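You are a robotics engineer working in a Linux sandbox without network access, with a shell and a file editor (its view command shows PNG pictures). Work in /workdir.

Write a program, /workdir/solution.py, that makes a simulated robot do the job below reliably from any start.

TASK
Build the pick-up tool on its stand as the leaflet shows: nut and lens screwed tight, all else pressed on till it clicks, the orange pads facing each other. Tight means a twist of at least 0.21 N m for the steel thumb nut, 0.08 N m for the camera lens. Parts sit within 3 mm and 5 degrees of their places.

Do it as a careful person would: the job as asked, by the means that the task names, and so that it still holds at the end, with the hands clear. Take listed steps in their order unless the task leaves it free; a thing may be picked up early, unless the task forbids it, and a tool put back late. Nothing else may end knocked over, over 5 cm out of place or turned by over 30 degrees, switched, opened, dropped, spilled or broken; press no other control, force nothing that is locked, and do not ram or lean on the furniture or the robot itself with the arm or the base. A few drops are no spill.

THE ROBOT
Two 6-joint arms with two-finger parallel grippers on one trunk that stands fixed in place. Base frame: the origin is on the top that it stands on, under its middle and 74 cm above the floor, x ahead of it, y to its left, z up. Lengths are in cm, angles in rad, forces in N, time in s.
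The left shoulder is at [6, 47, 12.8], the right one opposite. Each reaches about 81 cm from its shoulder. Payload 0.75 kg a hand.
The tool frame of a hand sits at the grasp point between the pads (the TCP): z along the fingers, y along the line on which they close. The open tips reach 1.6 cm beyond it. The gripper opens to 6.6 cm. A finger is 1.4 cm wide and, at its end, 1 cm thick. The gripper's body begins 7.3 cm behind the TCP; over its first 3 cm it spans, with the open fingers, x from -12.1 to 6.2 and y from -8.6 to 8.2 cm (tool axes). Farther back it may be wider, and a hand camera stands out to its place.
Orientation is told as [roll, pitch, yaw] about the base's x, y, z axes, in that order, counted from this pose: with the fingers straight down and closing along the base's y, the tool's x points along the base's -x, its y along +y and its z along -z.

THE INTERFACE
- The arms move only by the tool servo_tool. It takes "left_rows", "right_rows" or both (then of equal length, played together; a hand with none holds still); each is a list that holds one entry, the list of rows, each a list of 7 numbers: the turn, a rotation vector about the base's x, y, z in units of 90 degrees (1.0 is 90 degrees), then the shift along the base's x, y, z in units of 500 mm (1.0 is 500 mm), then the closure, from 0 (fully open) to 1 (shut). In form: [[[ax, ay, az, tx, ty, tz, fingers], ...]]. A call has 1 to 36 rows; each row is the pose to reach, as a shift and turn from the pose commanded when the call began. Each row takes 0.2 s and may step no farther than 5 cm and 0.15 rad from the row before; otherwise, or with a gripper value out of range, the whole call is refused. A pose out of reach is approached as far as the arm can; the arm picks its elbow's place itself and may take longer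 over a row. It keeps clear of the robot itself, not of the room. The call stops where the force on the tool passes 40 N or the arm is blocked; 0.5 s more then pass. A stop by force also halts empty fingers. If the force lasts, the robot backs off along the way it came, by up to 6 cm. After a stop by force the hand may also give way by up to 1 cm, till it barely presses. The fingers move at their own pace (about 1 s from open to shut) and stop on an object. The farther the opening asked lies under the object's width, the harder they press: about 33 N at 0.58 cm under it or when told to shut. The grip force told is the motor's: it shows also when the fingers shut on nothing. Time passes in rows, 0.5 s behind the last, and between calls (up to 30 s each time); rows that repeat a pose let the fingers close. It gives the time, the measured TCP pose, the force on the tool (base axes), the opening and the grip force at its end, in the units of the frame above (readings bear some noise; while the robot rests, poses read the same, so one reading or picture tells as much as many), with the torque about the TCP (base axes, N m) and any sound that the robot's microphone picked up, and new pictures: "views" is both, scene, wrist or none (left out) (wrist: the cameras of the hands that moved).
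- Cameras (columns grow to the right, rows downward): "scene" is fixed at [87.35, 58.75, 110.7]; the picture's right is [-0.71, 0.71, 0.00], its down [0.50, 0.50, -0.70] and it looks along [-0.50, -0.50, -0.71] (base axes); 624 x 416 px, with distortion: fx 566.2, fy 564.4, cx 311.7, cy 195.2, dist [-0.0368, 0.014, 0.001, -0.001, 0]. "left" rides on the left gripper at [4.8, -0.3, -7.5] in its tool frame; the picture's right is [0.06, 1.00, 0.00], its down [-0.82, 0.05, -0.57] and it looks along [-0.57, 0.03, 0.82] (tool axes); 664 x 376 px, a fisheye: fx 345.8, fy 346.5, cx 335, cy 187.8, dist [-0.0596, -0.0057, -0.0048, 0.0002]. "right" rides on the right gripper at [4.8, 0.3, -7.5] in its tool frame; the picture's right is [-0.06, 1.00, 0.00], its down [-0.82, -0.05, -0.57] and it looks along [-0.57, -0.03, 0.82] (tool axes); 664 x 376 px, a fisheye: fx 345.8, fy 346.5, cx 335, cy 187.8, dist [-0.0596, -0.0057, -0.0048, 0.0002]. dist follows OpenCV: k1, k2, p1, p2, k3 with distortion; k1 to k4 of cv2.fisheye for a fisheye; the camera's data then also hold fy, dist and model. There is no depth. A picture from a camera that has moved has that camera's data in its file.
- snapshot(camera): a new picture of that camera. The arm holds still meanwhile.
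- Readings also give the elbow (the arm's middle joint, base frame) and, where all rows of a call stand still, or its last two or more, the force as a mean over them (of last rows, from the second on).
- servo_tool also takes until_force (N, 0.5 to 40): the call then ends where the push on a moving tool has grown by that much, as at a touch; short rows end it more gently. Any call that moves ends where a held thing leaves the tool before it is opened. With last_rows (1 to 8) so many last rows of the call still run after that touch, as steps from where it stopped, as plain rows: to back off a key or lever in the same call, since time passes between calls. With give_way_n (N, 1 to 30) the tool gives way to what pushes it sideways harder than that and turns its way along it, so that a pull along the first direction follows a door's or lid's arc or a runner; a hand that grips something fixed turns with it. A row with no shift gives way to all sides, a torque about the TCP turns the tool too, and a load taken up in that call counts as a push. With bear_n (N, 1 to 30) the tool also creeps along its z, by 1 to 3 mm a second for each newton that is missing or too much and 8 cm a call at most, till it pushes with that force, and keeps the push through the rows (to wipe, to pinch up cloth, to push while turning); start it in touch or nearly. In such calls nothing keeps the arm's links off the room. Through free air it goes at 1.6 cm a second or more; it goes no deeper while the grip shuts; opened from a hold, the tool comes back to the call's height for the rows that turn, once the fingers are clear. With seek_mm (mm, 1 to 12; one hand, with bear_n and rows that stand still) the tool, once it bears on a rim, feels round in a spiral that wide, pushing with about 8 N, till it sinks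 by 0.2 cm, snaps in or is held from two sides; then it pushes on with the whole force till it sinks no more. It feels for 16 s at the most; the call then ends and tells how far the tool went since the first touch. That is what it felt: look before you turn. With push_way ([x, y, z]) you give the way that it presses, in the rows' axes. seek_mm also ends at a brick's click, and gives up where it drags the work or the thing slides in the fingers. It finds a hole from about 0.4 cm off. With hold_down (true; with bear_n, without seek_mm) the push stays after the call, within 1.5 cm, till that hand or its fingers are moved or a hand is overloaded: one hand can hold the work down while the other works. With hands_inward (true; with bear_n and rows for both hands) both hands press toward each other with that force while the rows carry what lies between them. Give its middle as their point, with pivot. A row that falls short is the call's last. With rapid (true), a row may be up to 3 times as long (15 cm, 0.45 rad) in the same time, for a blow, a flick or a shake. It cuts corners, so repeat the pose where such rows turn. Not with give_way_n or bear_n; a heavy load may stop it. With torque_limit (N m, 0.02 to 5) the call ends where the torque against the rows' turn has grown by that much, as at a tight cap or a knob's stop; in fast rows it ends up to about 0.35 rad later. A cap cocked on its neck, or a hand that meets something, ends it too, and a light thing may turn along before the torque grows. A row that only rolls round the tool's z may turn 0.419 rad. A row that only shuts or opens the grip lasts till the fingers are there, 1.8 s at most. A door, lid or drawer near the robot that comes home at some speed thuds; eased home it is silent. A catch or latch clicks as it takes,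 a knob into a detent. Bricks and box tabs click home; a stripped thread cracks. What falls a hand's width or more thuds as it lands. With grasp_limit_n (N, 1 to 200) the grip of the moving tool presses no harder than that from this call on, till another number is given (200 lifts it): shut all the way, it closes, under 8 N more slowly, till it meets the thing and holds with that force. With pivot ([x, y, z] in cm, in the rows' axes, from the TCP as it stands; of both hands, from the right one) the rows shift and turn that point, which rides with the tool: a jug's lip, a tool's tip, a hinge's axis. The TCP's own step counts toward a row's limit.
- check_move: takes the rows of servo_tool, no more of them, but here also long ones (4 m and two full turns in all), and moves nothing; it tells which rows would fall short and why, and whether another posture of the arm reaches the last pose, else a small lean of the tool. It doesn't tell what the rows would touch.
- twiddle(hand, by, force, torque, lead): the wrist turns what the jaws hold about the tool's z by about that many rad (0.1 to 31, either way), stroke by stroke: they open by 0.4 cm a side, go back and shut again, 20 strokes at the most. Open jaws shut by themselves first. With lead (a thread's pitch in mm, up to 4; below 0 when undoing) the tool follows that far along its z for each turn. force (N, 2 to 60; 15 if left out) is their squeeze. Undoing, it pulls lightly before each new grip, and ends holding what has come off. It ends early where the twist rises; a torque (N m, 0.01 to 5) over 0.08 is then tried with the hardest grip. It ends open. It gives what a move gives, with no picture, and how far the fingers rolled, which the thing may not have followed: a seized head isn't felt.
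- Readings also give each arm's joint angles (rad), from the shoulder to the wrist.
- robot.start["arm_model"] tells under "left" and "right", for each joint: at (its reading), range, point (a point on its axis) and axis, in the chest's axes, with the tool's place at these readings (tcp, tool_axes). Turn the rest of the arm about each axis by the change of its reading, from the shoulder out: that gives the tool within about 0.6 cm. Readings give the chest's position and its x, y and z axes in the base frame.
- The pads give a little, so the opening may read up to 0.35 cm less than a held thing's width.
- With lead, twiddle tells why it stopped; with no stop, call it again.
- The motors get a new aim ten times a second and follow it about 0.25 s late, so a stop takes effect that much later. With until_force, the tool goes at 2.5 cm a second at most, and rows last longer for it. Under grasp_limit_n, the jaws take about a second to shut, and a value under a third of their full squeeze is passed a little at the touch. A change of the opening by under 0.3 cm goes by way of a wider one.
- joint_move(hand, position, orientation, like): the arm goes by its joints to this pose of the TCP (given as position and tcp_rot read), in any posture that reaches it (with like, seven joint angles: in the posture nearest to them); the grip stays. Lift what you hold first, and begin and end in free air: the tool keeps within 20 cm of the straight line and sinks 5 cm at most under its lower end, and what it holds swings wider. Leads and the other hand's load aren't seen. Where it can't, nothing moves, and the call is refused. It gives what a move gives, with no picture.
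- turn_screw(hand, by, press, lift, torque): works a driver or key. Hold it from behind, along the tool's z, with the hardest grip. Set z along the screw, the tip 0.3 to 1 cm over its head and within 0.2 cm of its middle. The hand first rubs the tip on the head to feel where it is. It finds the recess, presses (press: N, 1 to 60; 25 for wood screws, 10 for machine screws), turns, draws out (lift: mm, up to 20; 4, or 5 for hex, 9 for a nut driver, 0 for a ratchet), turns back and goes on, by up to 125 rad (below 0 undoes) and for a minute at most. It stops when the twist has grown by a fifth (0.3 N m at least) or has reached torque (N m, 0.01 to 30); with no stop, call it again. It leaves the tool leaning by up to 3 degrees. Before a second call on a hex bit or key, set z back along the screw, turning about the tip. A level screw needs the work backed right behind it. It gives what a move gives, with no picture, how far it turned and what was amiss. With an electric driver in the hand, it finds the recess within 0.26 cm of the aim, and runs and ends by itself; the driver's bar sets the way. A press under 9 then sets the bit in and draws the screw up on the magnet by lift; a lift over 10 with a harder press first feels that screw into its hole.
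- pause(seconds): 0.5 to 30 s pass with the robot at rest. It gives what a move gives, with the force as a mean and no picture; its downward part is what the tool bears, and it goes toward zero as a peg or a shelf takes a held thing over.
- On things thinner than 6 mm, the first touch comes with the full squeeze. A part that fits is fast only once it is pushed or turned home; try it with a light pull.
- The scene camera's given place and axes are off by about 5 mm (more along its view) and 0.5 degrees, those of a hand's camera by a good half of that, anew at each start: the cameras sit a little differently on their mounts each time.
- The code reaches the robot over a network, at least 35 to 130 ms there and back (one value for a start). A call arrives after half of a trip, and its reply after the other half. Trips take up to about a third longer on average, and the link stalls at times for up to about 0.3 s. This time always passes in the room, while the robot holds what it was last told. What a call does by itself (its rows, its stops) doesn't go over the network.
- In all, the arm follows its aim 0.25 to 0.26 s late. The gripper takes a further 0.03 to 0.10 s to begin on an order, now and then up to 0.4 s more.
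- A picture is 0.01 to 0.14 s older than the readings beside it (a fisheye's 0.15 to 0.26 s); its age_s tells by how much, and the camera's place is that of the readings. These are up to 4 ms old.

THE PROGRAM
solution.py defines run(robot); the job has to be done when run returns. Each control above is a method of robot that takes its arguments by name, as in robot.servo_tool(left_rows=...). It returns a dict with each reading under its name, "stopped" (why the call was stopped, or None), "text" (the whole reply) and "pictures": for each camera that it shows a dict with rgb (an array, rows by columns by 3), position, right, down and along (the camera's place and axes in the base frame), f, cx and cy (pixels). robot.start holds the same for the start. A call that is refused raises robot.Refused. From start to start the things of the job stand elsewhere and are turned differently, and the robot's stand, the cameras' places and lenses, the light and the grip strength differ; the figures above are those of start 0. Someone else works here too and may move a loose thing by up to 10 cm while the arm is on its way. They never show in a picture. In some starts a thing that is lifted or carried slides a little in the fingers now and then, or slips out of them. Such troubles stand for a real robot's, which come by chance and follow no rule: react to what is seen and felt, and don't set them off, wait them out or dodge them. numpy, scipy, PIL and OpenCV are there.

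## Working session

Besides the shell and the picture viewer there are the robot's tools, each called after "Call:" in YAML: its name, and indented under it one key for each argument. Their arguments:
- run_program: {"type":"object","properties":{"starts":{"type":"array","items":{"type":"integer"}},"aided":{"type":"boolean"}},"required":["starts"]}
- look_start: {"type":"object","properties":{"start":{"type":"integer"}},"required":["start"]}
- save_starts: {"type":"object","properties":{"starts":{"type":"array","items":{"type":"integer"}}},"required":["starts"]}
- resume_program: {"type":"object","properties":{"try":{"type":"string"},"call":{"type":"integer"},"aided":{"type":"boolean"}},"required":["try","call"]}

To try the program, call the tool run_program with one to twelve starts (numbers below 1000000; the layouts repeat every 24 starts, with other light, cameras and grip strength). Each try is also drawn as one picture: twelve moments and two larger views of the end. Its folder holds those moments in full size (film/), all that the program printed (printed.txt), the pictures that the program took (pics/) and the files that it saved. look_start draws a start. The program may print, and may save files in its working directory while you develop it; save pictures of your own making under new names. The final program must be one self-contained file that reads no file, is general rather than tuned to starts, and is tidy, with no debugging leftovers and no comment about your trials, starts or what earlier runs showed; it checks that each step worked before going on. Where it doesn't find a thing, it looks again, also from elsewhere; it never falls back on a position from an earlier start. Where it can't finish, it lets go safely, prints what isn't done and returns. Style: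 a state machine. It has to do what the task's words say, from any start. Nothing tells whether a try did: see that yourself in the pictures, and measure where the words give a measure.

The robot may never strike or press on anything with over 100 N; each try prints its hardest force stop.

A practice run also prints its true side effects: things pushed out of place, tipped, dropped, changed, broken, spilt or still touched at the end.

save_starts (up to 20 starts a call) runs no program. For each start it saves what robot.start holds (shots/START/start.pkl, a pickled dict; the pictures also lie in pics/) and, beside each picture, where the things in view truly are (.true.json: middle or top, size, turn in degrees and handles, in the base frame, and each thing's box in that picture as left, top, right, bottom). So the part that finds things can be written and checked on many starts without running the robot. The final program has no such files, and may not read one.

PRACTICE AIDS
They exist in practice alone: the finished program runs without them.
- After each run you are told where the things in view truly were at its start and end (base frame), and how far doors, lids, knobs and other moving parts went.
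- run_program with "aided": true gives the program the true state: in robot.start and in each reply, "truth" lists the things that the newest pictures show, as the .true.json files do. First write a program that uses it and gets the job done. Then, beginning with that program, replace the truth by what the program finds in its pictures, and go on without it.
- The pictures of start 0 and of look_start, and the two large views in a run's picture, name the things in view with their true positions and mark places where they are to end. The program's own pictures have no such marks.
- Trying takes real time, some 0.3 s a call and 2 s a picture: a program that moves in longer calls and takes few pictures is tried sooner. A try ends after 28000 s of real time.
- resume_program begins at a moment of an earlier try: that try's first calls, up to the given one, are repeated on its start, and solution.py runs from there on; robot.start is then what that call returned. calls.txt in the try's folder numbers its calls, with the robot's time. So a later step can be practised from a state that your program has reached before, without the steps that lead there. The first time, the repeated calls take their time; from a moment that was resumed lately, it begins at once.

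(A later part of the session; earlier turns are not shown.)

```bash
cd /workdir && cat src/a_base.py src/b_shape.py src/b_models.py
```

```text
from collections import namedtuple
from enum import Enum
from functools import cache
from itertools import product

import cv2
import numpy as np
from numpy.lib.stride_tricks import sliding_window_view
from scipy.linalg import block_diag
from scipy.ndimage import distance_transform_edt
from scipy.spatial.transform import Rotation

# ----------------------------------------------------------------------------------------
# Poses (4x4 matrices, cm) and twists (turn, shift)
# ----------------------------------------------------------------------------------------

DEG = np.pi / 180
X, Y, Z = np.eye(3)
DOWN = np.diag([-1.0, 1.0, -1.0])


def turn(vector):
    return cv2.Rodrigues(np.asarray(vector, float))[0]


def turn_vector(matrix):
    return Rotation.from_matrix(matrix).as_rotvec()


def pose(position=(0, 0, 0), rotation=None):
    out = np.eye(4)
    out[:3, 3] = position
    if rotation is not None:
        out[:3, :3] = rotation
    return out


def flat(x, y, z=0.0, yaw=0.0):
    return pose((x, y, z), turn(Z * yaw))


def inverse(p):
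    return pose(-p[:3, :3].T @ p[:3, 3], p[:3, :3].T)


def apply(p, points):
    return np.asarray(points, float) @ p[:3, :3].T + p[:3, 3]


def moved(p, twist):
    """The pose after a twist given in its own axes."""
    return p @ pose(twist[3:], turn(twist[:3]))


def twist_between(a, b):
    d = inverse(a) @ b
    return np.r_[turn_vector(d[:3, :3]), d[:3, 3]]


def adjoint(p):
    """Carries a twist from the axes of p into the axes that p is given in."""
    out = np.zeros((6, 6))
    out[:3, :3] = out[3:, 3:] = p[:3, :3]
    out[3:, :3] = np.cross(p[:3, 3], p[:3, :3].T).T
    return out


def yaw_of(p):
    return np.arctan2(p[1, 0], p[0, 0])


def wrap(angle, period=2 * np.pi):
    return (angle + period / 2) % period - period / 2


def unit(v):
    return v / (np.linalg.norm(v, axis=-1, keepdims=True) + 1e-12)


def spaced(start, end, pitch):
    return np.linspace(start, end, int(np.ceil((end - start) / pitch)) + 1)


def spread(turns_deg, shifts):
    """Covariance of a twist from its standard deviations."""
    return np.diag(np.r_[np.ones(3) * turns_deg * DEG, np.ones(3) * shifts] ** 2)
# ----------------------------------------------------------------------------------------
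# Solid models made of boxes and upright round pieces
# ----------------------------------------------------------------------------------------


def box(material, size_x, size_y, z0, z1, x=0.0, y=0.0):
    return [(material, False, x, y, z0, z1, size_x / 2, size_y / 2)]


def disc(material, diameter, z0, z1, x=0.0, y=0.0, bore=0.0):
    return [(material, True, x, y, z0, z1, diameter / 2, bore / 2)]


def rim(material, size_x, size_y, wall, z0, z1, x=0.0, y=0.0):
    pieces = []
    for side in (-1, 1):
        pieces += box(material, size_x, wall, z0, z1, x, y + side * (size_y - wall) / 2)
        pieces += box(material, wall, size_y - 2 * wall, z0, z1, x + side * (size_x - wall) / 2, y)
    return pieces


class Shape:
    """Pieces that rays can be cast at, and whose edges can be listed for a point of view."""

    def __init__(self, pieces, step=0.2):
        self.pieces = pieces
        self.material = np.array([MATERIALS.index(p[0]) for p in pieces])
        self.round = np.array([p[1] for p in pieces])
        self.x, self.y, self.z0, self.z1, self.a, self.b = np.array([p[2:] for p in pieces], float).T
        half_y = np.where(self.round, self.a, self.b)
        self.lows = np.c_[self.x - self.a, self.y - half_y, self.z0]
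        self.highs = np.c_[self.x + self.a, self.y + half_y, self.z1]
        self.low, self.high = self.lows.min(0), self.highs.max(0)
        self.radius = np.hypot(*np.maximum(-self.low, self.high)[:2])
        self.corners = np.stack(np.meshgrid(*np.c_[self.low, self.high]), -1).reshape(-1, 3)
        self.hull = np.stack(np.meshgrid(*(spaced(*ends, 2) for ends in np.c_[self.low, self.high])), -1).reshape(-1, 3)
        volumes = (self.highs - self.lows).prod(1)
        self.middle = volumes @ (self.lows + self.highs) / 2 / volumes.sum()
        sides = self.high - self.low
        self.girth = np.sqrt((sides[0] * sides[1] + 0.4 * sides[2] * sides[:2].mean()) / np.pi)
        self.tipping = np.arctan2(min(self.a[0], half_y[0]), self.middle[2])
        self.step = step
        self.fixed_edges = [edge for i in range(len(pieces)) for edge in self._edges(i)]

    def _line(self, start, end):
        n = max(1, round(np.linalg.norm(end - start) / self.step))
        share = (np.arange(n)[:, None] + 0.5) / n
        return np.c_[start + share * (end - start), np.tile(unit(end - start), (n, 1))]

    def _edges(self, i):
        """Rows of a point and the edge's direction there."""
        low, high = self.lows[i], self.highs[i]
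        if self.round[i]:
            for radius in (r for r in (self.a[i], self.b[i]) if r > 0):
                n = max(10, round(2 * np.pi * radius / self.step))
                c, s = np.cos(np.arange(n) * 2 * np.pi / n), np.sin(np.arange(n) * 2 * np.pi / n)
                for z in [high[2]] + [low[2]] * bool(high[2] - low[2] > 0.05):
                    yield np.c_[self.x[i] + radius * c, self.y[i] + radius * s, 0 * c + z, -s, c, 0 * c]
            return
        ends = [{high[k]} if high[k] - low[k] < 0.05 else {low[k], high[k]} for k in range(3)]
        for k in range(3):
            for u in ends[(k + 1) % 3] if len(ends[k]) > 1 else ():
                for v in ends[(k + 2) % 3]:
                    yield self._line(np.roll([low[k], u, v], k), np.roll([high[k], u, v], k))

    def edges(self, eye):
        rows = list(self.fixed_edges)
        for i in np.flatnonzero(self.round & (self.z1 - self.z0 > 0.15)):
            away = eye[:2] - (self.x[i], self.y[i])
            if np.hypot(*away) > self.a[i] * 1.01:
                for side in (-1, 1):
                    angle = np.arctan2(away[1], away[0]) + side * np.arccos(self.a[i] / np.hypot(*away))
                    foot = np.array([self.x[i] + self.a[i] * np.cos(angle),
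                                     self.y[i] + self.a[i] * np.sin(angle), self.z0[i]])
                    rows.append(self._line(foot, foot + Z * (self.z1[i] - self.z0[i])))
        rows = np.vstack(rows)
        return rows[:, :3], rows[:, 3:]

    def cast(self, eye, rays):
        """For each ray: how many of its lengths away it hits, which piece, and which face (2 is level)."""
        rays = np.where(np.abs(rays) < 1e-9, 1e-9, rays).T.astype(np.float32, order="C")
        t0, t1 = ((ends - eye).T.astype(np.float32)[..., None] / rays[:, None] for ends in (self.lows, self.highs))
        near, far = np.minimum(t0, t1), np.maximum(t0, t1)
        enter, leave = near.max(0), far.min(0)
        k = self.round
        if k.any():
            offset = (eye[:2] - np.c_[self.x[k], self.y[k]]).astype(np.float32)
            square = rays[0] ** 2 + rays[1] ** 2
            middle = -(offset @ rays[:2]) / square
            miss = (offset[:, :1] * rays[1] - offset[:, 1:] * rays[0]) ** 2 / square
            outer, inner = (np.sqrt(np.maximum(np.float32(r[k, None] ** 2) - miss, 0) / square) for r in (self.a, self.b))
            start = np.maximum(near[2, k], middle - outer)
            enter[k] = np.where(np.abs(start - middle) < inner, middle + inner, start)
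            leave[k] = np.minimum(far[2, k], middle + outer)
        enter[(enter >= leave) | (enter < 0)] = np.inf
        piece, each = enter.argmin(0), np.arange(rays.shape[1])
        reach = enter[piece, each]
        return reach, piece, np.where(reach == near[2, piece, each], 2, ~k[piece] & (reach == near[1, piece, each]))

    def lowest(self, rotation):
        """The height of the lowest point when the shape is turned so."""
        up, half = rotation[2], (self.highs - self.lows) / 2
        across = np.where(self.round, self.a * np.hypot(*up[:2]), half[:, :2] @ np.abs(up[:2]))
        return ((self.lows + half) @ up - half[:, 2] * abs(up[2]) - across).min()

    def distance(self, points, stretch=1):
        """How far each point is from the shape, taken as reaching down to the bench; heights count stretched."""
        dx, dy = np.abs(points[:, :1] - self.x), np.abs(points[:, 1:2] - self.y)
        ex, ey = dx - self.a, dy - self.b
        beside = np.where(self.round, np.hypot(dx, dy) - self.a,
                          np.hypot(np.maximum(ex, 0), np.maximum(ey, 0)) + np.minimum(np.maximum(ex, ey), 0))
        above = (points[:, 2:] - self.z1) * stretch
        return (np.hypot(np.maximum(beside, 0), np.maximum(above, 0)) + np.minimum(np.maximum(beside, above), 0)).min(1)
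TABLE_COLOUR = np.array([110.0, 140.0, 170.0])
COLOURS = {  # side, top
    "alu": ((90, 91, 92), (172, 173, 176)),
    "grey": ((70, 72, 75), (119, 122, 123)),
    "steel": ((70, 84, 98), (178, 180, 180)),
    "stand": ((45, 53, 63), (75, 85, 100)),
    "black": ((28, 33, 38), (52, 55, 57)),
    "white": ((140, 148, 153), (215, 223, 234)),
    "red": ((115, 38, 41), (175, 68, 66)),
    "blue": ((33, 65, 135), (66, 108, 192)),
    "green": ((35, 90, 52), (70, 153, 92)),
    "orange": ((165, 85, 40), (190, 118, 66)),
    "brass": ((80, 78, 45), (168, 142, 68)),
    "yellow": ((138, 133, 36), (175, 170, 75)),
    "glass": ((62, 67, 110), (62, 67, 110)),
    "slate": ((58, 73, 93), (128, 136, 148)),
    "socket": ((33, 34, 35), (68, 70, 71)),
    "hole": ((50, 50, 53), (50, 50, 53)),
}
MATERIALS = list(COLOURS)
FACE_COLOURS = np.array(list(COLOURS.values()), float)


def both(make):
    return make(-1) + make(1)


def coupling(colour):
    return disc("steel", 1.39, 0, 1.44) + disc(colour, 1.39, 1.44, 2.5) + disc("hole", 0.56, 2.5, 2.51)


def nipple(colour, x):
    return disc(colour, 1.76, 0.8, 0.82, x, -3.8) + disc("brass", 0.6, 0.8, 1.7, x, -3.8)


STAND_TOP = 4.3
MODELS = {
    "stand": (box("stand", 16.3, 9.0, 0, 0.8) + disc("stand", 4.7, 0.8, 3.45) + disc("steel", 6.2, 3.45, STAND_TOP)
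              + disc("steel", 0.6, STAND_TOP, 7.96) + disc("steel", 0.44, STAND_TOP, 5.55, 0, 2.6)
              + box("yellow", 7.0, 1.25, 0.8, 0.81, 0, -3.6)
              + both(lambda s: box("stand", 0.95, 7.95, 0.8, STAND_TOP, 7.2 * s)
                     + box("stand", 2.0, 1.8, 0, 0.35, 9.15 * s))),
    "plate": (box("alu", 19, 9.6, 0, 0.8) + disc("alu", 3.8, 0.8, 2.4) + disc("hole", 0.66, 2.4, 2.41)
              + disc("hole", 0.6, 0.8, 0.81, 0, 2.6) + nipple("red", -2.6) + nipple("blue", 0.8)
              + rim("alu", 4.7, 4.7, 0.3, 0.8, 1.4, -6.6) + rim("alu", 5.9, 3.3, 0.3, 0.8, 1.4, 6.2, -1.8)
              + rim("alu", 5.7, 2.5, 0.3, 0.8, 1.4, 6.2, 3.3)),
    "nut": disc("steel", 1.6, 0, 0.7) + disc("steel", 2.75, 0.7, 1.9) + disc("hole", 0.64, 1.9, 1.91),
    "blue coupling": coupling("blue"),
    "red coupling": coupling("red"),
    "vacuum block": (box("brass", 5, 1.8, 0, 2.33)
                     + both(lambda s: disc("steel", 1.0, 2.33, 5.39, 1.6 * s) + disc("steel", 0.44, 5.39, 6.1, 1.6 * s))),
    "gripper body": (box("slate", 5.2, 2.6, 0, 4.0)
                     + both(lambda s: rim("socket", 1.64, 2.04, 0.28, 4.0, 4.8, 1.6 * s)
                            + box("black", 3.8, 0.02, 2.2, 2.8, 0, 1.3 * s))),
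    "camera": (box("black", 4, 4, 0, 4.42) + disc("steel", 3.42, 4.42, 5.0, bore=2.58)
               + both(lambda s: box("yellow", 2.65, 0.02, 1.94, 3.17, 0, 2 * s)
                      + box("yellow", 0.02, 2.65, 1.94, 3.17, 2 * s))),
    "lens": (disc("black", 2.5, 0, 0.83) + disc("black", 3.87, 0.83, 2.09) + disc("black", 3.35, 2.09, 3.3)
             + disc("black", 3.35, 3.3, 3.6, bore=2.84) + disc("glass", 2.84, 3.3, 3.31)),
    "cup": disc("green", 1.34, 0, 1.14) + disc("green", 1.52, 1.14, 1.71) + disc("green", 1.82, 1.71, 1.9),
    "finger": box("steel", 0.98, 1.38, 0, 4.4) + box("orange", 0.31, 1.38, 2.87, 4.4, 0.645),
    "ring light": (disc("black", 5.78, 0, 0.94, bore=3.5) + disc("black", 5.1, 0.94, 1.6, bore=3.5)
                   + disc("yellow", 4.65, 1.6, 1.61, bore=3.96)),
    "diffuser": disc("white", 5.77, 0, 0.75, bore=5.3) + disc("white", 5.77, 0.75, 1.1, bore=3.15),
    "rest": box("grey", 9, 4, 0, 0.45) + both(lambda s: rim("grey", 1.8, 2.25, 0.3, 0.45, 1.4, 2.15 * s)),
    "pole": disc("alu", 11.5, 0, 4.5) + disc("black", 9.5, 4.5, 12) + disc("slate", 6, 12, 90),
    "arm base": disc("black", 20, 0, 1.5) + disc("black", 14, 1.5, 17),
}
SHAPES = {kind: Shape(pieces) for kind, pieces in MODELS.items()}
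```

```bash
cd /workdir && cat src/c_view.py src/d_kin.py src/e_belief.py
```

```text
# ----------------------------------------------------------------------------------------
# Pictures, and fitting a model's edges to them
# ----------------------------------------------------------------------------------------


class Lens:
    """The fisheye model of a hand's camera."""

    def __init__(self, picture):
        self.focal = np.array([picture["f"], picture["fy"]], float)
        self.centre = np.array([picture["cx"], picture["cy"]], float)
        self.dist = np.array(picture["dist"], float)
        self.height, self.width = picture["rgb"].shape[:2]
        self.angles = np.linspace(0, 1.25, 600)
        self.radii = self._radius(self.angles)
        self.grid = np.dstack(np.meshgrid(np.arange(self.width), np.arange(self.height))).astype(float)
        self.grid_rays = self.rays(self.grid)

    def _radius(self, angle):
        s = angle * angle
        k = self.dist
        return angle * (1 + s * (k[0] + s * (k[1] + s * (k[2] + s * k[3]))))

    def project(self, points):
        r = np.hypot(points[..., 0], points[..., 1]) + 1e-12
        scale = self._radius(np.minimum(np.arctan2(r, points[..., 2]), 1.4)) / r
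        return points[..., :2] * scale[..., None] * self.focal + self.centre

    def rays(self, pixels):
        d = (np.asarray(pixels, float) - self.centre) / self.focal
        r = np.hypot(d[..., 0], d[..., 1]) + 1e-12
        angle = np.interp(r, self.radii, self.angles)
        return np.concatenate([d * (np.sin(angle) / r)[..., None], np.cos(angle)[..., None]], -1)


def sample(image, pixels, how=cv2.INTER_LINEAR):
    """The image's values at an array of pixel positions; zero outside it."""
    rows = np.asarray(pixels, np.float32).reshape(-1, 2)
    padded = np.zeros((-(-max(len(rows), 1) // 256) * 256, 2), np.float32)
    padded[:len(rows)] = rows
    values = cv2.remap(image, padded.reshape(-1, 256, 2), None, how)
    return values.reshape(len(padded), -1)[:len(rows)].reshape(np.shape(pixels)[:-1] + image.shape[2:])


class View:
    """One picture of a hand's camera, with its colours scaled so that the bench has a set colour."""

    FINGER = [[(0.55, -0.03, 1.65), (-0.6, -0.03, 1.65), (0.55, 0.15, 1.65), (-0.9, -0.03, -6.5),
               (0.9, 3.3, -3.8), (0.9, 3.3, -7.0), (1.3, 0.0, -7.0)],
              [(1.3, 0.7, -3.6), (2.0, 0.7, -3.9), (2.9, 0.7, -5.2), (1.3, 3.2, -3.6), (2.0, 2.6, -3.9),
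               (2.9, 2.3, -5.2), (2.9, 0.1, -7.4), (2.9, 4.0, -7.4), (0.9, 0.0, -6.0)]]

    def __init__(self, picture, lens, mount, opening):
        self.lens = lens
        self.clear = self._clear_part(mount, opening)
        rgb = picture["rgb"].astype(np.float32)
        some = rgb[::4, ::4][self.clear[::4, ::4] > 0]
        bluish = some[(some[:, 2] > 1.12 * some[:, 0] + 4) & (some[:, 1] > some[:, 0]) & (some[:, 1] > 70)]
        bench = np.median(bluish if len(bluish) > 200 else some, axis=0)
        self.image = rgb * (TABLE_COLOUR / bench).astype(np.float32)
        smooth = cv2.GaussianBlur(self.image, (0, 0), 0.6)
        self.slope_x = cv2.Scharr(smooth, cv2.CV_32F, 1, 0, scale=1 / 32)
        self.slope_y = cv2.Scharr(smooth, cv2.CV_32F, 0, 1, scale=1 / 32)

    def _clear_part(self, mount, opening):
        """The part of the picture that neither the fingers nor the lens's rim hide."""
        lens = self.lens
        clear = (lens.grid_rays[..., 2] > np.cos(1.03)).astype(np.uint8)
        share = np.linspace(0, 1, 8)[:, None, None, None]
        for side in (-1, 1):
            for corners in self.FINGER:
                corners = apply(inverse(mount), (np.array(corners) + (0, opening / 2, 0)) * (1, side, 1))
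                pixels = lens.project(corners[:, None] * share + corners * (1 - share)).reshape(-1, 2)
                cv2.fillConvexPoly(clear, cv2.convexHull(pixels.round().astype(np.int32)), 0)
        return cv2.erode(clear, np.ones((7, 7), np.uint8), borderValue=0)


class Outline:
    """The edge points of a shape that a view can see, with the colour step expected across each."""

    def __init__(self, view, shape, seen_at, hiders=(), on_table=False):
        lens = view.lens
        back = inverse(seen_at)
        eye = back[:3, 3]
        points, along = shape.edges(eye)
        local = apply(seen_at, points)
        pixels = lens.project(local)
        keep = sample(view.clear, pixels, cv2.INTER_NEAREST) > 0
        points, along, local, pixels = points[keep], along[keep], local[keep], pixels[keep]
        distance = np.linalg.norm(local, axis=1)
        keep = shape.cast(eye, unit(points - eye))[0] > distance - 0.08
        stretch = lens.project(local + 0.01 * along @ seen_at[:3, :3].T) - pixels
        normals = unit(stretch)[:, ::-1] * (1, -1)
        sides, depths = [], []
        for side in (-1, 1):
            reach, piece, face = shape.cast(eye, lens.rays(pixels + side * 1.2 * normals) @ seen_at[:3, :3])
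            sides.append(np.where(np.isfinite(reach), shape.material[piece] * 3 + face, -1))
            depths.append(np.minimum(reach, 1e3))
            for other, other_at in hiders:
                rays = lens.rays(pixels + side * 3 * normals) @ other_at[:3, :3]
                keep &= other.cast(inverse(other_at)[:3, 3], rays)[0] > distance
        keep &= (sides[0] != sides[1]) | (np.abs(depths[0] - depths[1]) > 1)
        colours = [np.where((s < 0)[:, None], TABLE_COLOUR, FACE_COLOURS[s // 3, 1 * (s % 3 == 2)]) for s in sides]
        known = (sides[0] // 3 != sides[1] // 3) & (on_table | (np.minimum(*sides) >= 0))
        contrast = (colours[1] - colours[0]) * known[:, None]
        self.contrast = (unit(contrast) * (np.linalg.norm(contrast, axis=1, keepdims=True) > 60))[keep]
        self.weight = np.minimum(np.linalg.norm(stretch, axis=1) * 100 * shape.step / 4, 1)[keep]
        self.points, self.pixels, self.normals = points[keep], pixels[keep], normals[keep]

    def strength(self, view, shifts):
        """How strong a matching edge the picture has at each point, for each shift of the points."""
        at = self.pixels[:, None] + shifts
        slope = (sample(view.slope_x, at) * self.normals[:, :1, None]
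                 + sample(view.slope_y, at) * self.normals[:, 1:, None])
        size = np.linalg.norm(slope, axis=2)
        agree = np.einsum("nsc,nc->ns", slope, self.contrast) / (size + 1e-6)
        agree = np.where(self.contrast.any(1)[:, None], np.clip(0.6 + agree, 0.1, 1), 1)
        return size * agree * (sample(view.clear, at, cv2.INTER_NEAREST) > 0)


def pixel_jacobian(lens, seen_at, points):
    """How the points' pixels move with a twist of the shape."""
    local = apply(seen_at, points)
    pixels = lens.project(local)
    by_shift = np.stack([(lens.project(local + 1e-4 * seen_at[:3, k]) - pixels) / 1e-4 for k in range(3)], 2)
    return np.concatenate([np.cross(points[:, None], by_shift), by_shift], 2)


class Fit:
    """A shape's pose in a camera's frame, refined on the picture's edges from a guess with a covariance."""

    NOISE = 1.2

    def __init__(self, view, shape, guess, doubt, search=0, hiders=(), on_table=False, start=None):
        self.view, self.guess, self.prior = view, guess, np.linalg.inv(doubt)
        self.seen_at = guess if start is None else start
        self.information, self.pull, self.support, self.count = np.zeros((6, 6)), np.zeros(6), 0.0, 0.0
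        for stage, widths in enumerate([()] * bool(search) + [(4, 3, 2.5, 2), (2, 1.5, 1.2, 1), (1, 0.8, 0.7, 0.7)]):
            self.outline = Outline(view, shape, self.seen_at, hiders, on_table)
            if len(self.outline.points) < 8:
                self.support = 0.0
                return
            if widths:
                self._refine(widths)
            else:
                self._search(search)
        self.doubt = np.linalg.inv(self.prior + self.information)

    def _search(self, reach):
        """Slides the whole outline over the picture and takes the best place."""
        outline = self.outline
        steps = np.arange(-reach, reach + 0.1, 1.5)
        shifts = np.dstack(np.meshgrid(steps, steps)).reshape(-1, 2)
        few = np.linspace(0, len(outline.points) - 1, min(160, len(outline.points))).astype(int)
        for name in ("points", "pixels", "normals", "contrast", "weight"):
            setattr(outline, name, getattr(outline, name)[few])
        strength = outline.strength(self.view, shifts)
        score = outline.weight @ (strength / (strength + 8))
        best = shifts[np.argmax(score * (1 - 0.15 * (shifts ** 2).sum(1) / reach ** 2))]
        jacobian = pixel_jacobian(self.view.lens, self.seen_at, outline.points).reshape(-1, 6) / np.sqrt(len(few))
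        wanted = np.tile(best, len(few)) / np.sqrt(len(few))
        step = np.linalg.solve(jacobian.T @ jacobian + self.prior, jacobian.T @ wanted)
        self.seen_at = moved(self.seen_at, step)

    def _refine(self, widths):
        outline, lens = self.outline, self.view.lens
        offsets = np.arange(-2.5 * widths[0] - 1, 2.5 * widths[0] + 1.1, 0.5)
        profile = outline.strength(self.view, outline.normals[:, None] * offsets[:, None])
        before, here, after = profile[:, :-2], profile[:, 1:-1], profile[:, 2:]
        peak = (here > before) & (here >= after) & (here > 1.5)
        place = offsets[1:-1] + 0.25 * (before - after) / np.minimum(before - 2 * here + after, -1e-6) * peak
        worth = peak * here ** 2 / (here ** 2 + 6.0 ** 2)
        for width in widths:
            jacobian = np.einsum("nk,nkj->nj", outline.normals, pixel_jacobian(lens, self.seen_at, outline.points))
            now = ((lens.project(apply(self.seen_at, outline.points)) - outline.pixels) * outline.normals).sum(1)
            miss = place - now[:, None]
            belief = worth * np.exp(-0.5 * (miss / width) ** 2)
            total = belief.sum(1) + 1e-9
            weight = outline.weight * total / (total + 0.25)
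            residual = (belief * miss).sum(1) / total
            scaled = jacobian.T * weight / max(self.NOISE, width) ** 2
            self.information = scaled @ jacobian
            step = np.linalg.solve(self.information + self.prior,
                                   scaled @ residual + self.prior @ twist_between(self.seen_at, self.guess))
            self.pull = scaled @ residual - self.information @ step
            self.seen_at = moved(self.seen_at, step)
        self.count = outline.weight.sum()
        self.support = outline.weight @ belief.max(1) / self.count
# ----------------------------------------------------------------------------------------
# The arm's kinematics (six joints; the left arm's turning joints are mirrored to the right's sense)
# ----------------------------------------------------------------------------------------

UPPER_ARM = np.array([5.95, 0.0, 30.0])
FOREARM = 30.0
HAND = 19.98


def chain(shoulder, q):
    """The tool's pose, and a point on and the direction of each joint's axis."""
    waist = turn(Z * q[0])
    upper = waist @ turn(Y * q[1])
    fore = upper @ turn(Y * q[2])
    rolled = fore @ turn(Z * q[3])
    tool = rolled @ turn(Y * q[4]) @ turn(Z * q[5])
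    elbow = shoulder + upper @ UPPER_ARM
    wrist = elbow + fore[:, 2] * FOREARM
    points = np.array([shoulder, shoulder, elbow, wrist, wrist, wrist])
    axes = np.array([Z, waist[:, 1], waist[:, 1], fore[:, 2], rolled[:, 1], tool[:, 2]])
    return pose(wrist + tool[:, 2] * HAND, tool), points, axes


def joints_for(shoulder, tool):
    wrist = tool[:3, 3] - tool[:3, 2] * HAND - shoulder
    upper, slant = np.linalg.norm(UPPER_ARM), np.arctan2(UPPER_ARM[0], UPPER_ARM[2])
    bend = np.arccos(np.clip((wrist @ wrist - upper ** 2 - FOREARM ** 2) / (2 * upper * FOREARM), -1, 1))
    lift = (np.arctan2(np.hypot(*wrist[:2]), wrist[2]) - slant
            - np.arctan2(FOREARM * np.sin(bend), upper + FOREARM * np.cos(bend)))
    waist = np.arctan2(wrist[1], wrist[0])
    rest = (turn(Z * waist) @ turn(Y * (lift + bend + slant))).T @ tool[:3, :3]
    return np.array([waist, lift, bend + slant, np.arctan2(rest[1, 2], rest[0, 2]),
                     np.arccos(np.clip(rest[2, 2], -1, 1)), np.arctan2(rest[2, 1], -rest[2, 0])])
# ----------------------------------------------------------------------------------------
# What is believed about the arms' errors and the things' poses: one Kalman filter
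# ----------------------------------------------------------------------------------------


class Belief:
    def __init__(self):
        self.cov = np.zeros((0, 0))
        self.slots = {}

    def reset(self, owner, cov):
        """Forgets all about an owner's errors but this covariance."""
        if owner not in self.slots:
            self.slots[owner] = np.arange(len(cov)) + len(self.cov)
            self.cov = np.pad(self.cov, (0, len(cov)))
        self.evolve(owner, np.zeros(len(cov)), cov)

    def evolve(self, owner, kept, noise):
        slot = self.slots[owner]
        self.cov[slot] *= kept[:, None]
        self.cov[:, slot] *= kept
        self.cov[np.ix_(slot, slot)] += noise

    def forget(self, owner):
        gone = self.slots.pop(owner)
        self.cov = np.delete(np.delete(self.cov, gone, 0), gone, 1)
        self.slots = {other: slot - len(gone) * (slot[0] > gone[0]) for other, slot in self.slots.items()}

    def doubt(self, jacobians):
        slot, jacobian = self._stack(jacobians)
        return jacobian @ self.cov[np.ix_(slot, slot)] @ jacobian.T

    def learn(self, jacobians, information, pull):
        """Takes in a measurement, given as its information matrix and its pull on the prediction."""
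        slot, jacobian = self._stack(jacobians)
        cross = self.cov[:, slot] @ jacobian.T
        gain = cross @ np.linalg.inv(np.eye(len(pull)) + information @ jacobian @ cross[slot])
        self.cov -= gain @ information @ cross.T
        self.cov = (self.cov + self.cov.T) / 2
        change = gain @ pull
        for owner, slot in self.slots.items():
            owner.correct(change[slot])

    def _stack(self, jacobians):
        return np.concatenate([self.slots[owner] for owner in jacobians]), np.hstack(list(jacobians.values()))


class Thing:
    """A part or a fixture. Its pose is in the base frame, or in the tool frame of the arm that holds it.

    Its base is the thing that it has been put on, if any; its support the share of its edges that were last seen.
    """

    def __init__(self, kind, at):
        self.kind, self.at, self.shape = kind, at, SHAPES[kind]
        self.holder, self.base, self.evidence, self.support = None, None, 0.0, 0.0

    def correct(self, twist):
        self.at = moved(self.at, twist)

    def stack(self):
        """The things that this one stands on, from the lowest up, and itself."""
        return (self.base.stack() if self.base else []) + [self]

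    def footprint(self):
        """An upright shape that encloses the thing, and its pose."""
        if self.at[2, 2] > 0.95:
            return self.shape, self.at
        axis = self.at[:2, 2] if self.at[2, 2] > -0.9 else self.at[:2, 0]
        level = flat(*self.at[:2, 3], 0, np.arctan2(axis[1], axis[0]))
        corners = apply(inverse(level) @ self.at, self.shape.corners)
        low, high = corners.min(0), corners.max(0)
        return Shape(box("black", *(high - low)[:2], 0, high[2], *(high + low)[:2] / 2), 9), level


def gap(a, b):
    """The distance between the circles that enclose two things' feet."""
    return np.linalg.norm((a.at - b.at)[:2, 3]) - a.shape.radius - b.shape.radius
```

```bash
cd /workdir && cat src/f_arm.py src/g_measure.py
```

```text
# ----------------------------------------------------------------------------------------
# An arm: readings, its camera, and motion in spite of soft joints
# ----------------------------------------------------------------------------------------

FULL_OPENING = 6.6
TIP = 1.5
MOST_ROWS = 36


class Trouble(Exception):
    """A step did not go as it should."""


class Arm:
    DEAD_BAND = np.array([5, 10, 4.5, 3, 2.5, 5]) * 1e-3
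    STIFFNESS = np.array([85, 265, 227, 48, 42, 10.4])
    OFFSETS = np.array([1.5, 1.5, 1.5, 1.5, 1.5, 4.0]) * DEG
    WOBBLE = np.array([0.06, 0.08, 0.08, 0.15, 0.15, 0.2]) * DEG

    def __init__(self, robot, side, belief):
        self.robot, self.side, self.belief = robot, side, belief
        self.sign = 1 if side == "left" else -1
        self.shoulder = np.array([6.0, 47.0 * self.sign, 12.8])
        self.lens = Lens(robot.start["pictures"][side])
        axes = np.array([[0.06 * self.sign, 0.998, 0], [-0.817, 0.049 * self.sign, -0.575],
                         [-0.574, 0.034 * self.sign, 0.818]]).T
        self.mount = pose((4.75, -0.29 * self.sign, -7.55), Rotation.from_matrix(axes).as_matrix())
        self.offsets, self.wobble, self.lead, self.sag = np.zeros((4, 6))
        self.closure, self.q, self.held, self.width = 0.0, None, None, 0.0
        self.snaps = self.pops = 0
        belief.reset(self, block_diag(np.diag(self.OFFSETS ** 2), np.diag(self.WOBBLE ** 2), spread(0.3, 0.25)))
        self.take(robot.start)
        self.aim = joints_for(self.shoulder, pose(robot.start[side + "_position"], DOWN))
        self.free = True

    def correct(self, change):
        self.offsets = self.offsets + change[:6]
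        self.wobble = self.wobble + change[6:12]
        self.mount = moved(self.mount, change[12:])

    def take(self, reply):
        """Notes the readings; the farther the joints have moved, the less is known of their wobble."""
        side = self.side
        rotation = Rotation.from_euler("xyz", reply[side + "_tcp_rot"]).as_matrix() @ DOWN
        q = joints_for(self.shoulder, pose(reply[side + "_position"], rotation))
        if self.q is not None:
            way = np.abs(q - self.q)
            kept = np.exp(-way / 0.15 - way.max() / 0.6)
            self.wobble = self.wobble * kept
            noise = np.r_[np.ones(6) * way.max() * (0.015 * DEG) ** 2, (1 - kept ** 2) * self.WOBBLE ** 2, np.zeros(6)]
            self.belief.evolve(self, np.r_[np.ones(6), kept, np.ones(6)], np.diag(noise))
        self.q, self.reply = q, reply
        self.opening = reply[side + "_gripper_width"]
        return reply

    @property
    def tool(self):
        return self.tool_at(self.q)

    def tool_at(self, q):
        return chain(self.shoulder, q + self.offsets + self.wobble)[0]

    def joints(self, tool):
        """The readings at which the tool truly has this pose."""
        return joints_for(self.shoulder, tool) - self.offsets - self.wobble

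    def joint_twists(self, frame):
        """How the tool moves with each joint, as twists in the axes of a frame."""
        _, points, axes = chain(self.shoulder, self.q + self.offsets + self.wobble)
        return adjoint(inverse(frame)) @ np.c_[axes, np.cross(points, axes)].T

    def sight(self, thing):
        """The thing's pose as the camera should see it, and how that depends on what the belief holds."""
        if thing.holder is self:
            seen_at, by_joints = inverse(self.mount) @ thing.at, np.zeros((6, 6))
        else:
            seen_at, by_joints = inverse(self.tool @ self.mount) @ thing.at, self.joint_twists(thing.at)
        return seen_at, {thing: np.eye(6), self: -np.hstack([by_joints, by_joints, adjoint(inverse(seen_at))])}

    def look(self):
        picture = self.robot.snapshot(camera=self.side)["pictures"][self.side]
        return View(picture, self.lens, self.mount, self.opening)

    def rows(self, path):
        start = chain(self.shoulder, self.aim)[0]
        rows, before = [], np.zeros(3)
        for q in path:
            tool = chain(self.shoulder, q)[0]
            vector = turn_vector(tool[:3, :3] @ start[:3, :3].T)
            before = min(vector, vector - 2 * np.pi * unit(vector), key=lambda v: np.linalg.norm(v - before))
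            rows.append(np.r_[before / (np.pi / 2), (tool[:3, 3] - start[:3, 3]) / 50, self.closure].tolist())
        return {self.side + "_rows": [rows]}

    def paced(self, start, stops, share=1.0):
        """The stops, with as many rows between them as keep each step within a share of what a row may take."""
        path = []
        for end in stops:
            tools = [chain(self.shoulder, q)[0] for q in np.linspace(start, end, 2 + int(np.abs(end - start).max() / 0.2))]
            steps = np.array([twist_between(a, b) for a, b in zip(tools, tools[1:])])
            turning = 0.4 if np.abs(end - start)[:5].max() < 1e-9 else 0.14
            longest = max(np.linalg.norm(steps[:, :3], axis=1).max() / turning, np.linalg.norm(steps[:, 3:], axis=1).max() / 4.6)
            path += list(np.linspace(start, end, 2 + int(len(steps) * longest / share))[1:])
            start = end
        return path

    def play(self, path, **options):
        """Moves the joints' aim along a path; true if it was run to its end."""
        path = self.paced(self.aim, path)
        for first in range(0, len(path), MOST_ROWS):
            part = path[first:first + MOST_ROWS]
            reply = self.take(self.robot.servo_tool(**self.rows(part), views="none", **options))
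            stopped = bool(reply["stopped"]) or "out of reach" in reply["text"]
            self.aim, self.free = self.q if stopped else part[-1], False
            heard = reply.get("heard") or ""
            self.snaps, self.pops = self.snaps + heard.count("snap"), self.pops + heard.count("pop")
            if self.held and (self.opening < 0.55 * self.width or "left the tool" in (reply["stopped"] or "")):
                raise Trouble(f"the {self.part_with().kind} slipped out of the {self.side} hand")
            if stopped:
                return False
        return True

    def part_with(self):
        """Notes that the hand no longer holds its part; gives the part."""
        part, self.held = self.held, None
        part.at, part.holder = self.tool @ part.at, None
        return part

    def aims(self, path):
        """The aims that take the joints along a path: ahead of them by their sag and their dead band."""
        if self.free:
            self.sag = self.aim - self.q - self.lead
        aims = []
        for before, q in zip([self.q] + path, path):
            self.lead = np.clip(self.lead + 3 * (q - before), -self.DEAD_BAND, self.DEAD_BAND)
            aims.append(q + self.lead + self.sag)
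        return aims

    def follow(self, path, holds=1, **options):
        """Moves the joints along a path in free air; true if they got to its end."""
        aims = self.aims(path)
        self.free = self.play(aims + aims[-1:] * holds, **options)
        return self.free

    def load(self, force):
        """How far the aim must be from the joints for the hand to push with a force."""
        return force @ self.joint_twists(pose(self.tool[:3, 3]))[3:] / 100 / self.STIFFNESS

    def nudge(self, shift, yaw=0.0):
        """The joints' change for a short shift of the fingertips by the shoulder's lift and the wrist alone.

        Unlike a straight move, it keeps its line even where a joint sticks or the hand is held up.
        """
        joints, change = [1, 3, 4, 5], np.zeros(6)
        twists = self.joint_twists(pose(apply(self.tool, Z * TIP)))
        change[joints] = np.linalg.solve(twists[2:, joints], np.r_[yaw, shift])
        return change

    def ramp(self, aim, rows, holds=1, **options):
        return self.play(list(np.linspace(self.aim, aim, rows + 1)[1:]) + [aim] * holds, **options)

    def roll(self, angle, rows=1, holds=0, **options):
        return self.ramp(self.aim + np.r_[np.zeros(5), angle], rows, holds, **options)

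    def reset_aim(self):
        """Makes the aim known again by naming a pose outright."""
        goal = chain(self.shoulder, self.q + self.sag)[0]
        angles = Rotation.from_matrix(goal[:3, :3] @ DOWN).as_euler("xyz")
        aim = self.q + self.sag
        self.take(self.robot.joint_move(hand=self.side, position=goal[:3, 3].tolist(), orientation=angles.tolist(),
                                        like=list(self.reply[self.side + "_joint angles"])))
        self.aim, self.free = aim, False

    def line(self, goal, step, start=None):
        """Joint readings along a straight line to a pose."""
        start = self.tool if start is None else start
        shift, turning = goal[:3, 3] - start[:3, 3], turn_vector(goal[:3, :3] @ start[:3, :3].T)
        n = int(max(np.linalg.norm(shift) / step, np.linalg.norm(turning) / 0.11)) + 1
        return [self.joints(pose(start[:3, 3] + shift * k / n, turn(turning * k / n) @ start[:3, :3]))
                for k in range(1, n + 1)]

    def glide(self, goal, step=3.0, **options):
        return self.follow(self.line(goal, step), **options)

    def can_follow(self, path, more=()):
        few = [path[k] for k in np.unique(np.linspace(0, len(path) - 1, 30).astype(int))] + list(more)
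        try:
            return "every row is in reach" in self.robot.check_move(**self.rows(np.array(few) + self.sag))["text"]
        except self.robot.Refused:
            return False

    def hold(self, rows, **options):
        free = self.free
        done = self.play([self.aim] * rows, **options)
        self.free = free and done
        return done

    def grip(self, opening, **options):
        self.set_jaws(opening)
        return self.hold(1, **options)

    def set_jaws(self, opening):
        """Sets the opening that the next rows ask for."""
        self.closure = float(np.clip(1 - opening / FULL_OPENING, 0, 1))

    # Moves near and in touch

    def reaching(self, point, tip=Z * TIP):
        """The hand's pose, shifted so that a point of it lies at a point of the room."""
        return pose(point - apply(self.tool, tip)) @ self.tool

    def miss(self, goal):
        """The shift that the fingertips, or the foot of what they hold, still lack to a pose."""
        foot = self.held.at[:3, 3] if self.held else Z * TIP
        return apply(goal, foot) - apply(self.tool, foot)

    def hover(self, goal, height):
        """Goes to where the shoulder's lift alone will bring the hand down to a pose, and comes there from above."""
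        high, low = (self.joints(goal) + self.nudge(Z * h) for h in (height + 1.5, height))
        rows = len(self.line(raised(goal, height + 1.5), 0.5))
        self.follow([*np.linspace(self.q, high, rows + 1)[1:], *np.linspace(high, low, 6)[1:]], holds=1)

    def steer(self, goal, drop, guided):
        """The joints' change that lets the hand down and halves its sideways miss; a guided hand is left some slack."""
        aside, yaw = self.miss(goal)[:2], yaw_of(goal @ inverse(self.tool))
        aside = unit(aside) * max(0, np.linalg.norm(aside) - 0.1 * guided)
        return self.nudge(np.r_[aside / 2, -drop], np.sign(yaw) * max(0, abs(yaw) - 0.015 * guided) / 2)

    def sink(self, goal, guide=0.0):
        """Lets the hand down in short steps; true if it got to a pose or something clicked.

        Below the height of the guide, what it holds is led by what it enters.
        """
        snaps, lowest, patience = self.snaps, -self.miss(goal)[2], 8
        while (height := -self.miss(goal)[2]) > 0.06 and self.snaps == snaps:
            if height < lowest - 0.1:
                lowest, patience = height, max(patience, 5)
            if not patience or not self.ramp(self.aim + self.steer(goal, 0.2 * (patience > 2), height < guide), 2, 0):
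                return False
            patience -= 1
        return True

    def press(self, goal, most):
        """Pushes down ever harder, with at most this force, till something clicks or the hand is at a pose."""
        rest, snaps, height, force = self.aim, self.snaps, -self.miss(goal)[2], 3
        while force <= most and height > 0 and self.snaps == snaps:
            if not self.ramp(rest + self.load(-Z * force), 2):
                break
            before, height = height, -self.miss(goal)[2]
            rest = rest + self.steer(goal, before - height, True)
            force += 3 * (before - height < 0.1)
        self.ramp(rest, 2, 0)
# ----------------------------------------------------------------------------------------
# Measuring with a hand's camera
# ----------------------------------------------------------------------------------------


def model_doubt(shape, seen_at):
    """What a fit may be off by however many edge points agree."""
    middle = pose((shape.low + shape.high) / 2)
    ray = inverse(seen_at @ middle)[:3, 3]
    distance, ray = np.linalg.norm(ray), unit(ray)
    pixel = distance / 346
    share = (0.3 * pixel + 0.008) / (shape.high - shape.low).max()
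    shifts = np.eye(3) * (0.25 * pixel + 0.005) ** 2 + np.outer(ray, ray) * (distance * share) ** 2
    return adjoint(middle) @ block_diag(np.eye(3) * (1.5 * share) ** 2, shifts) @ adjoint(middle).T


def in_view(view, shape, seen_at):
    """The share of a shape's bounding box that the picture shows."""
    grid = np.stack(np.meshgrid(*np.linspace(shape.low, shape.high, 4).T), -1).reshape(-1, 3)
    return sample(view.clear, view.lens.project(apply(seen_at, grid)), cv2.INTER_NEAREST).mean()


def try_fit(arm, view, thing, others=(), extra_doubt=0, change=None):
    guess, jacobians = arm.sight(thing)
    doubt = arm.belief.doubt(jacobians) + model_doubt(thing.shape, guess) + extra_doubt
    by_twist = pixel_jacobian(arm.lens, guess, np.array([(thing.shape.low + thing.shape.high) / 2]))[0]
    reach = 3 * np.sqrt(np.linalg.eigvalsh(by_twist @ doubt @ by_twist.T)[-1])
    hiders = [(other.shape, arm.sight(other)[0]) for other in others if other is not thing]
    return Fit(view, thing.shape, guess, doubt, min(reach, 45) * (reach > 4), hiders,
               thing.holder is None and thing.base is None, None if change is None else inverse(arm.mount) @ change @ thing.at)


def take_in(arm, thing, fit):
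    guess, jacobians = arm.sight(thing)
    soften = np.linalg.inv(np.eye(6) + fit.information @ model_doubt(thing.shape, guess))
    pull = fit.information @ twist_between(guess, fit.seen_at) + fit.pull
    arm.belief.learn(jacobians, soften @ fit.information, soften @ pull)


FINGER_EDGES = np.array([[(0.91, 0, 1.5), (-0.09, 0, 1.5)], [(-0.09, 0, 1.5), (-0.86, 0, -3.0)],
                         [(1.75, 1.08, -2.0), (0.91, 0.06, 1.5)]])


def sight_fingers(arm, view):
    """Finds how the camera sits on the hand from the outline of the open fingers; true if it matched."""
    ends = np.vstack([FINGER_EDGES + (0, arm.opening / 2, 0), (FINGER_EDGES + (0, arm.opening / 2, 0))[:, ::-1] * (1, -1, 1)])
    share = np.linspace(0.12, 0.88, 14)[:, None, None]
    points = (ends[:, 0] + share * (ends[:, 1] - ends[:, 0])).reshape(-1, 3)
    along = np.tile(ends[:, 1] - ends[:, 0], (len(share), 1))
    dark = cv2.GaussianBlur(np.minimum(view.image.mean(2), 105), (0, 0), 0.6)
    seen_at = guess = inverse(arm.mount)
    jacobians = {arm: np.hstack([np.zeros((6, 12)), -adjoint(arm.mount)])}
    prior = np.linalg.inv(4 * arm.belief.doubt(jacobians))
    for reach in (24, 16, 10, 6, 4, 2, 2):
        pixels = arm.lens.project(apply(seen_at, points))
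        normals = unit(arm.lens.project(apply(seen_at, points + 0.01 * along)) - pixels)[:, ::-1] * (1, -1)
        offsets = np.arange(-reach, reach + 0.1, 0.25)
        at = pixels[:, None] + normals[:, None] * offsets[:, None]
        step = sample(dark, at - 0.7 * normals[:, None]) - sample(dark, at + 0.7 * normals[:, None])
        miss, sharp = offsets[step.argmax(1)], step.max(1) > 7
        jacobian = np.einsum("nk,nkj->nj", normals, pixel_jacobian(arm.lens, seen_at, points))
        scaled = jacobian.T * sharp / (1 + (miss / (0.4 * reach)) ** 2)
        information = scaled @ jacobian
        seen_at = moved(seen_at, np.linalg.solve(information + prior, scaled @ miss + prior @ twist_between(seen_at, guess)))
    if np.mean(sharp & (np.abs(miss) < 0.8)) < 0.8:
        return False
    information = np.linalg.solve(np.eye(6) + information @ spread(0.6, 0.04), information)
    arm.belief.learn(jacobians, information, information @ twist_between(guess, seen_at))
    return True


GOOD_FIT, HELD_FIT = 0.45, 0.33


def resting_doubt(at, tilt, yaw, shift, height):
    """The covariance of a thing's pose from its standard deviations about and along the base's axes."""
    carry = adjoint(pose((0, 0, 0), at[:3, :3].T))
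    return carry @ spread([tilt, tilt, yaw], [shift, shift, height]) @ carry.T


def looseness(thing):
    """How far a thing may have slid in the jaws, or been nudged where it stands."""
    if thing.holder is None:
        return resting_doubt(thing.at, *((4, 2, 0.15, 0.25) if thing.base else (0.3, 4, 0.3, 0.03)))
    carry = adjoint(inverse(thing.at))
    return carry @ spread([1, 7, 2], [0.35, 0.04, 0.35]) @ carry.T


def track(arm, view, thing, others, loose=None):
    """Refines the belief on a thing that should be in view; gives the share of its edges that were found."""
    fit, good = try_fit(arm, view, thing, others), HELD_FIT if thing.holder else GOOD_FIT
    if loose is not None:
        wide = try_fit(arm, view, thing, others, loose)
        if thing.holder and max(fit.support, wide.support) < good + 0.05:
            loose = 6 * loose
            changes = [pose(Z * slide, turn((0, pitch * DEG, spin * DEG))) for slide in (-0.6, 0, 0.6, 1.2) for pitch in (0, -12, 12)
                       for spin in ((0, -10, 10) if thing.kind == "plate" else [0])]
            wide = max((try_fit(arm, view, thing, others, loose, change) for change in changes), key=lambda fit: fit.support)
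        if wide.support > max(fit.support + 0.04, good + 0.05):
            arm.belief.evolve(thing, np.ones(6), loose)
            fit = wide
    if fit.support > good and fit.count > 8:
        take_in(arm, thing, fit)
    return fit.support
```

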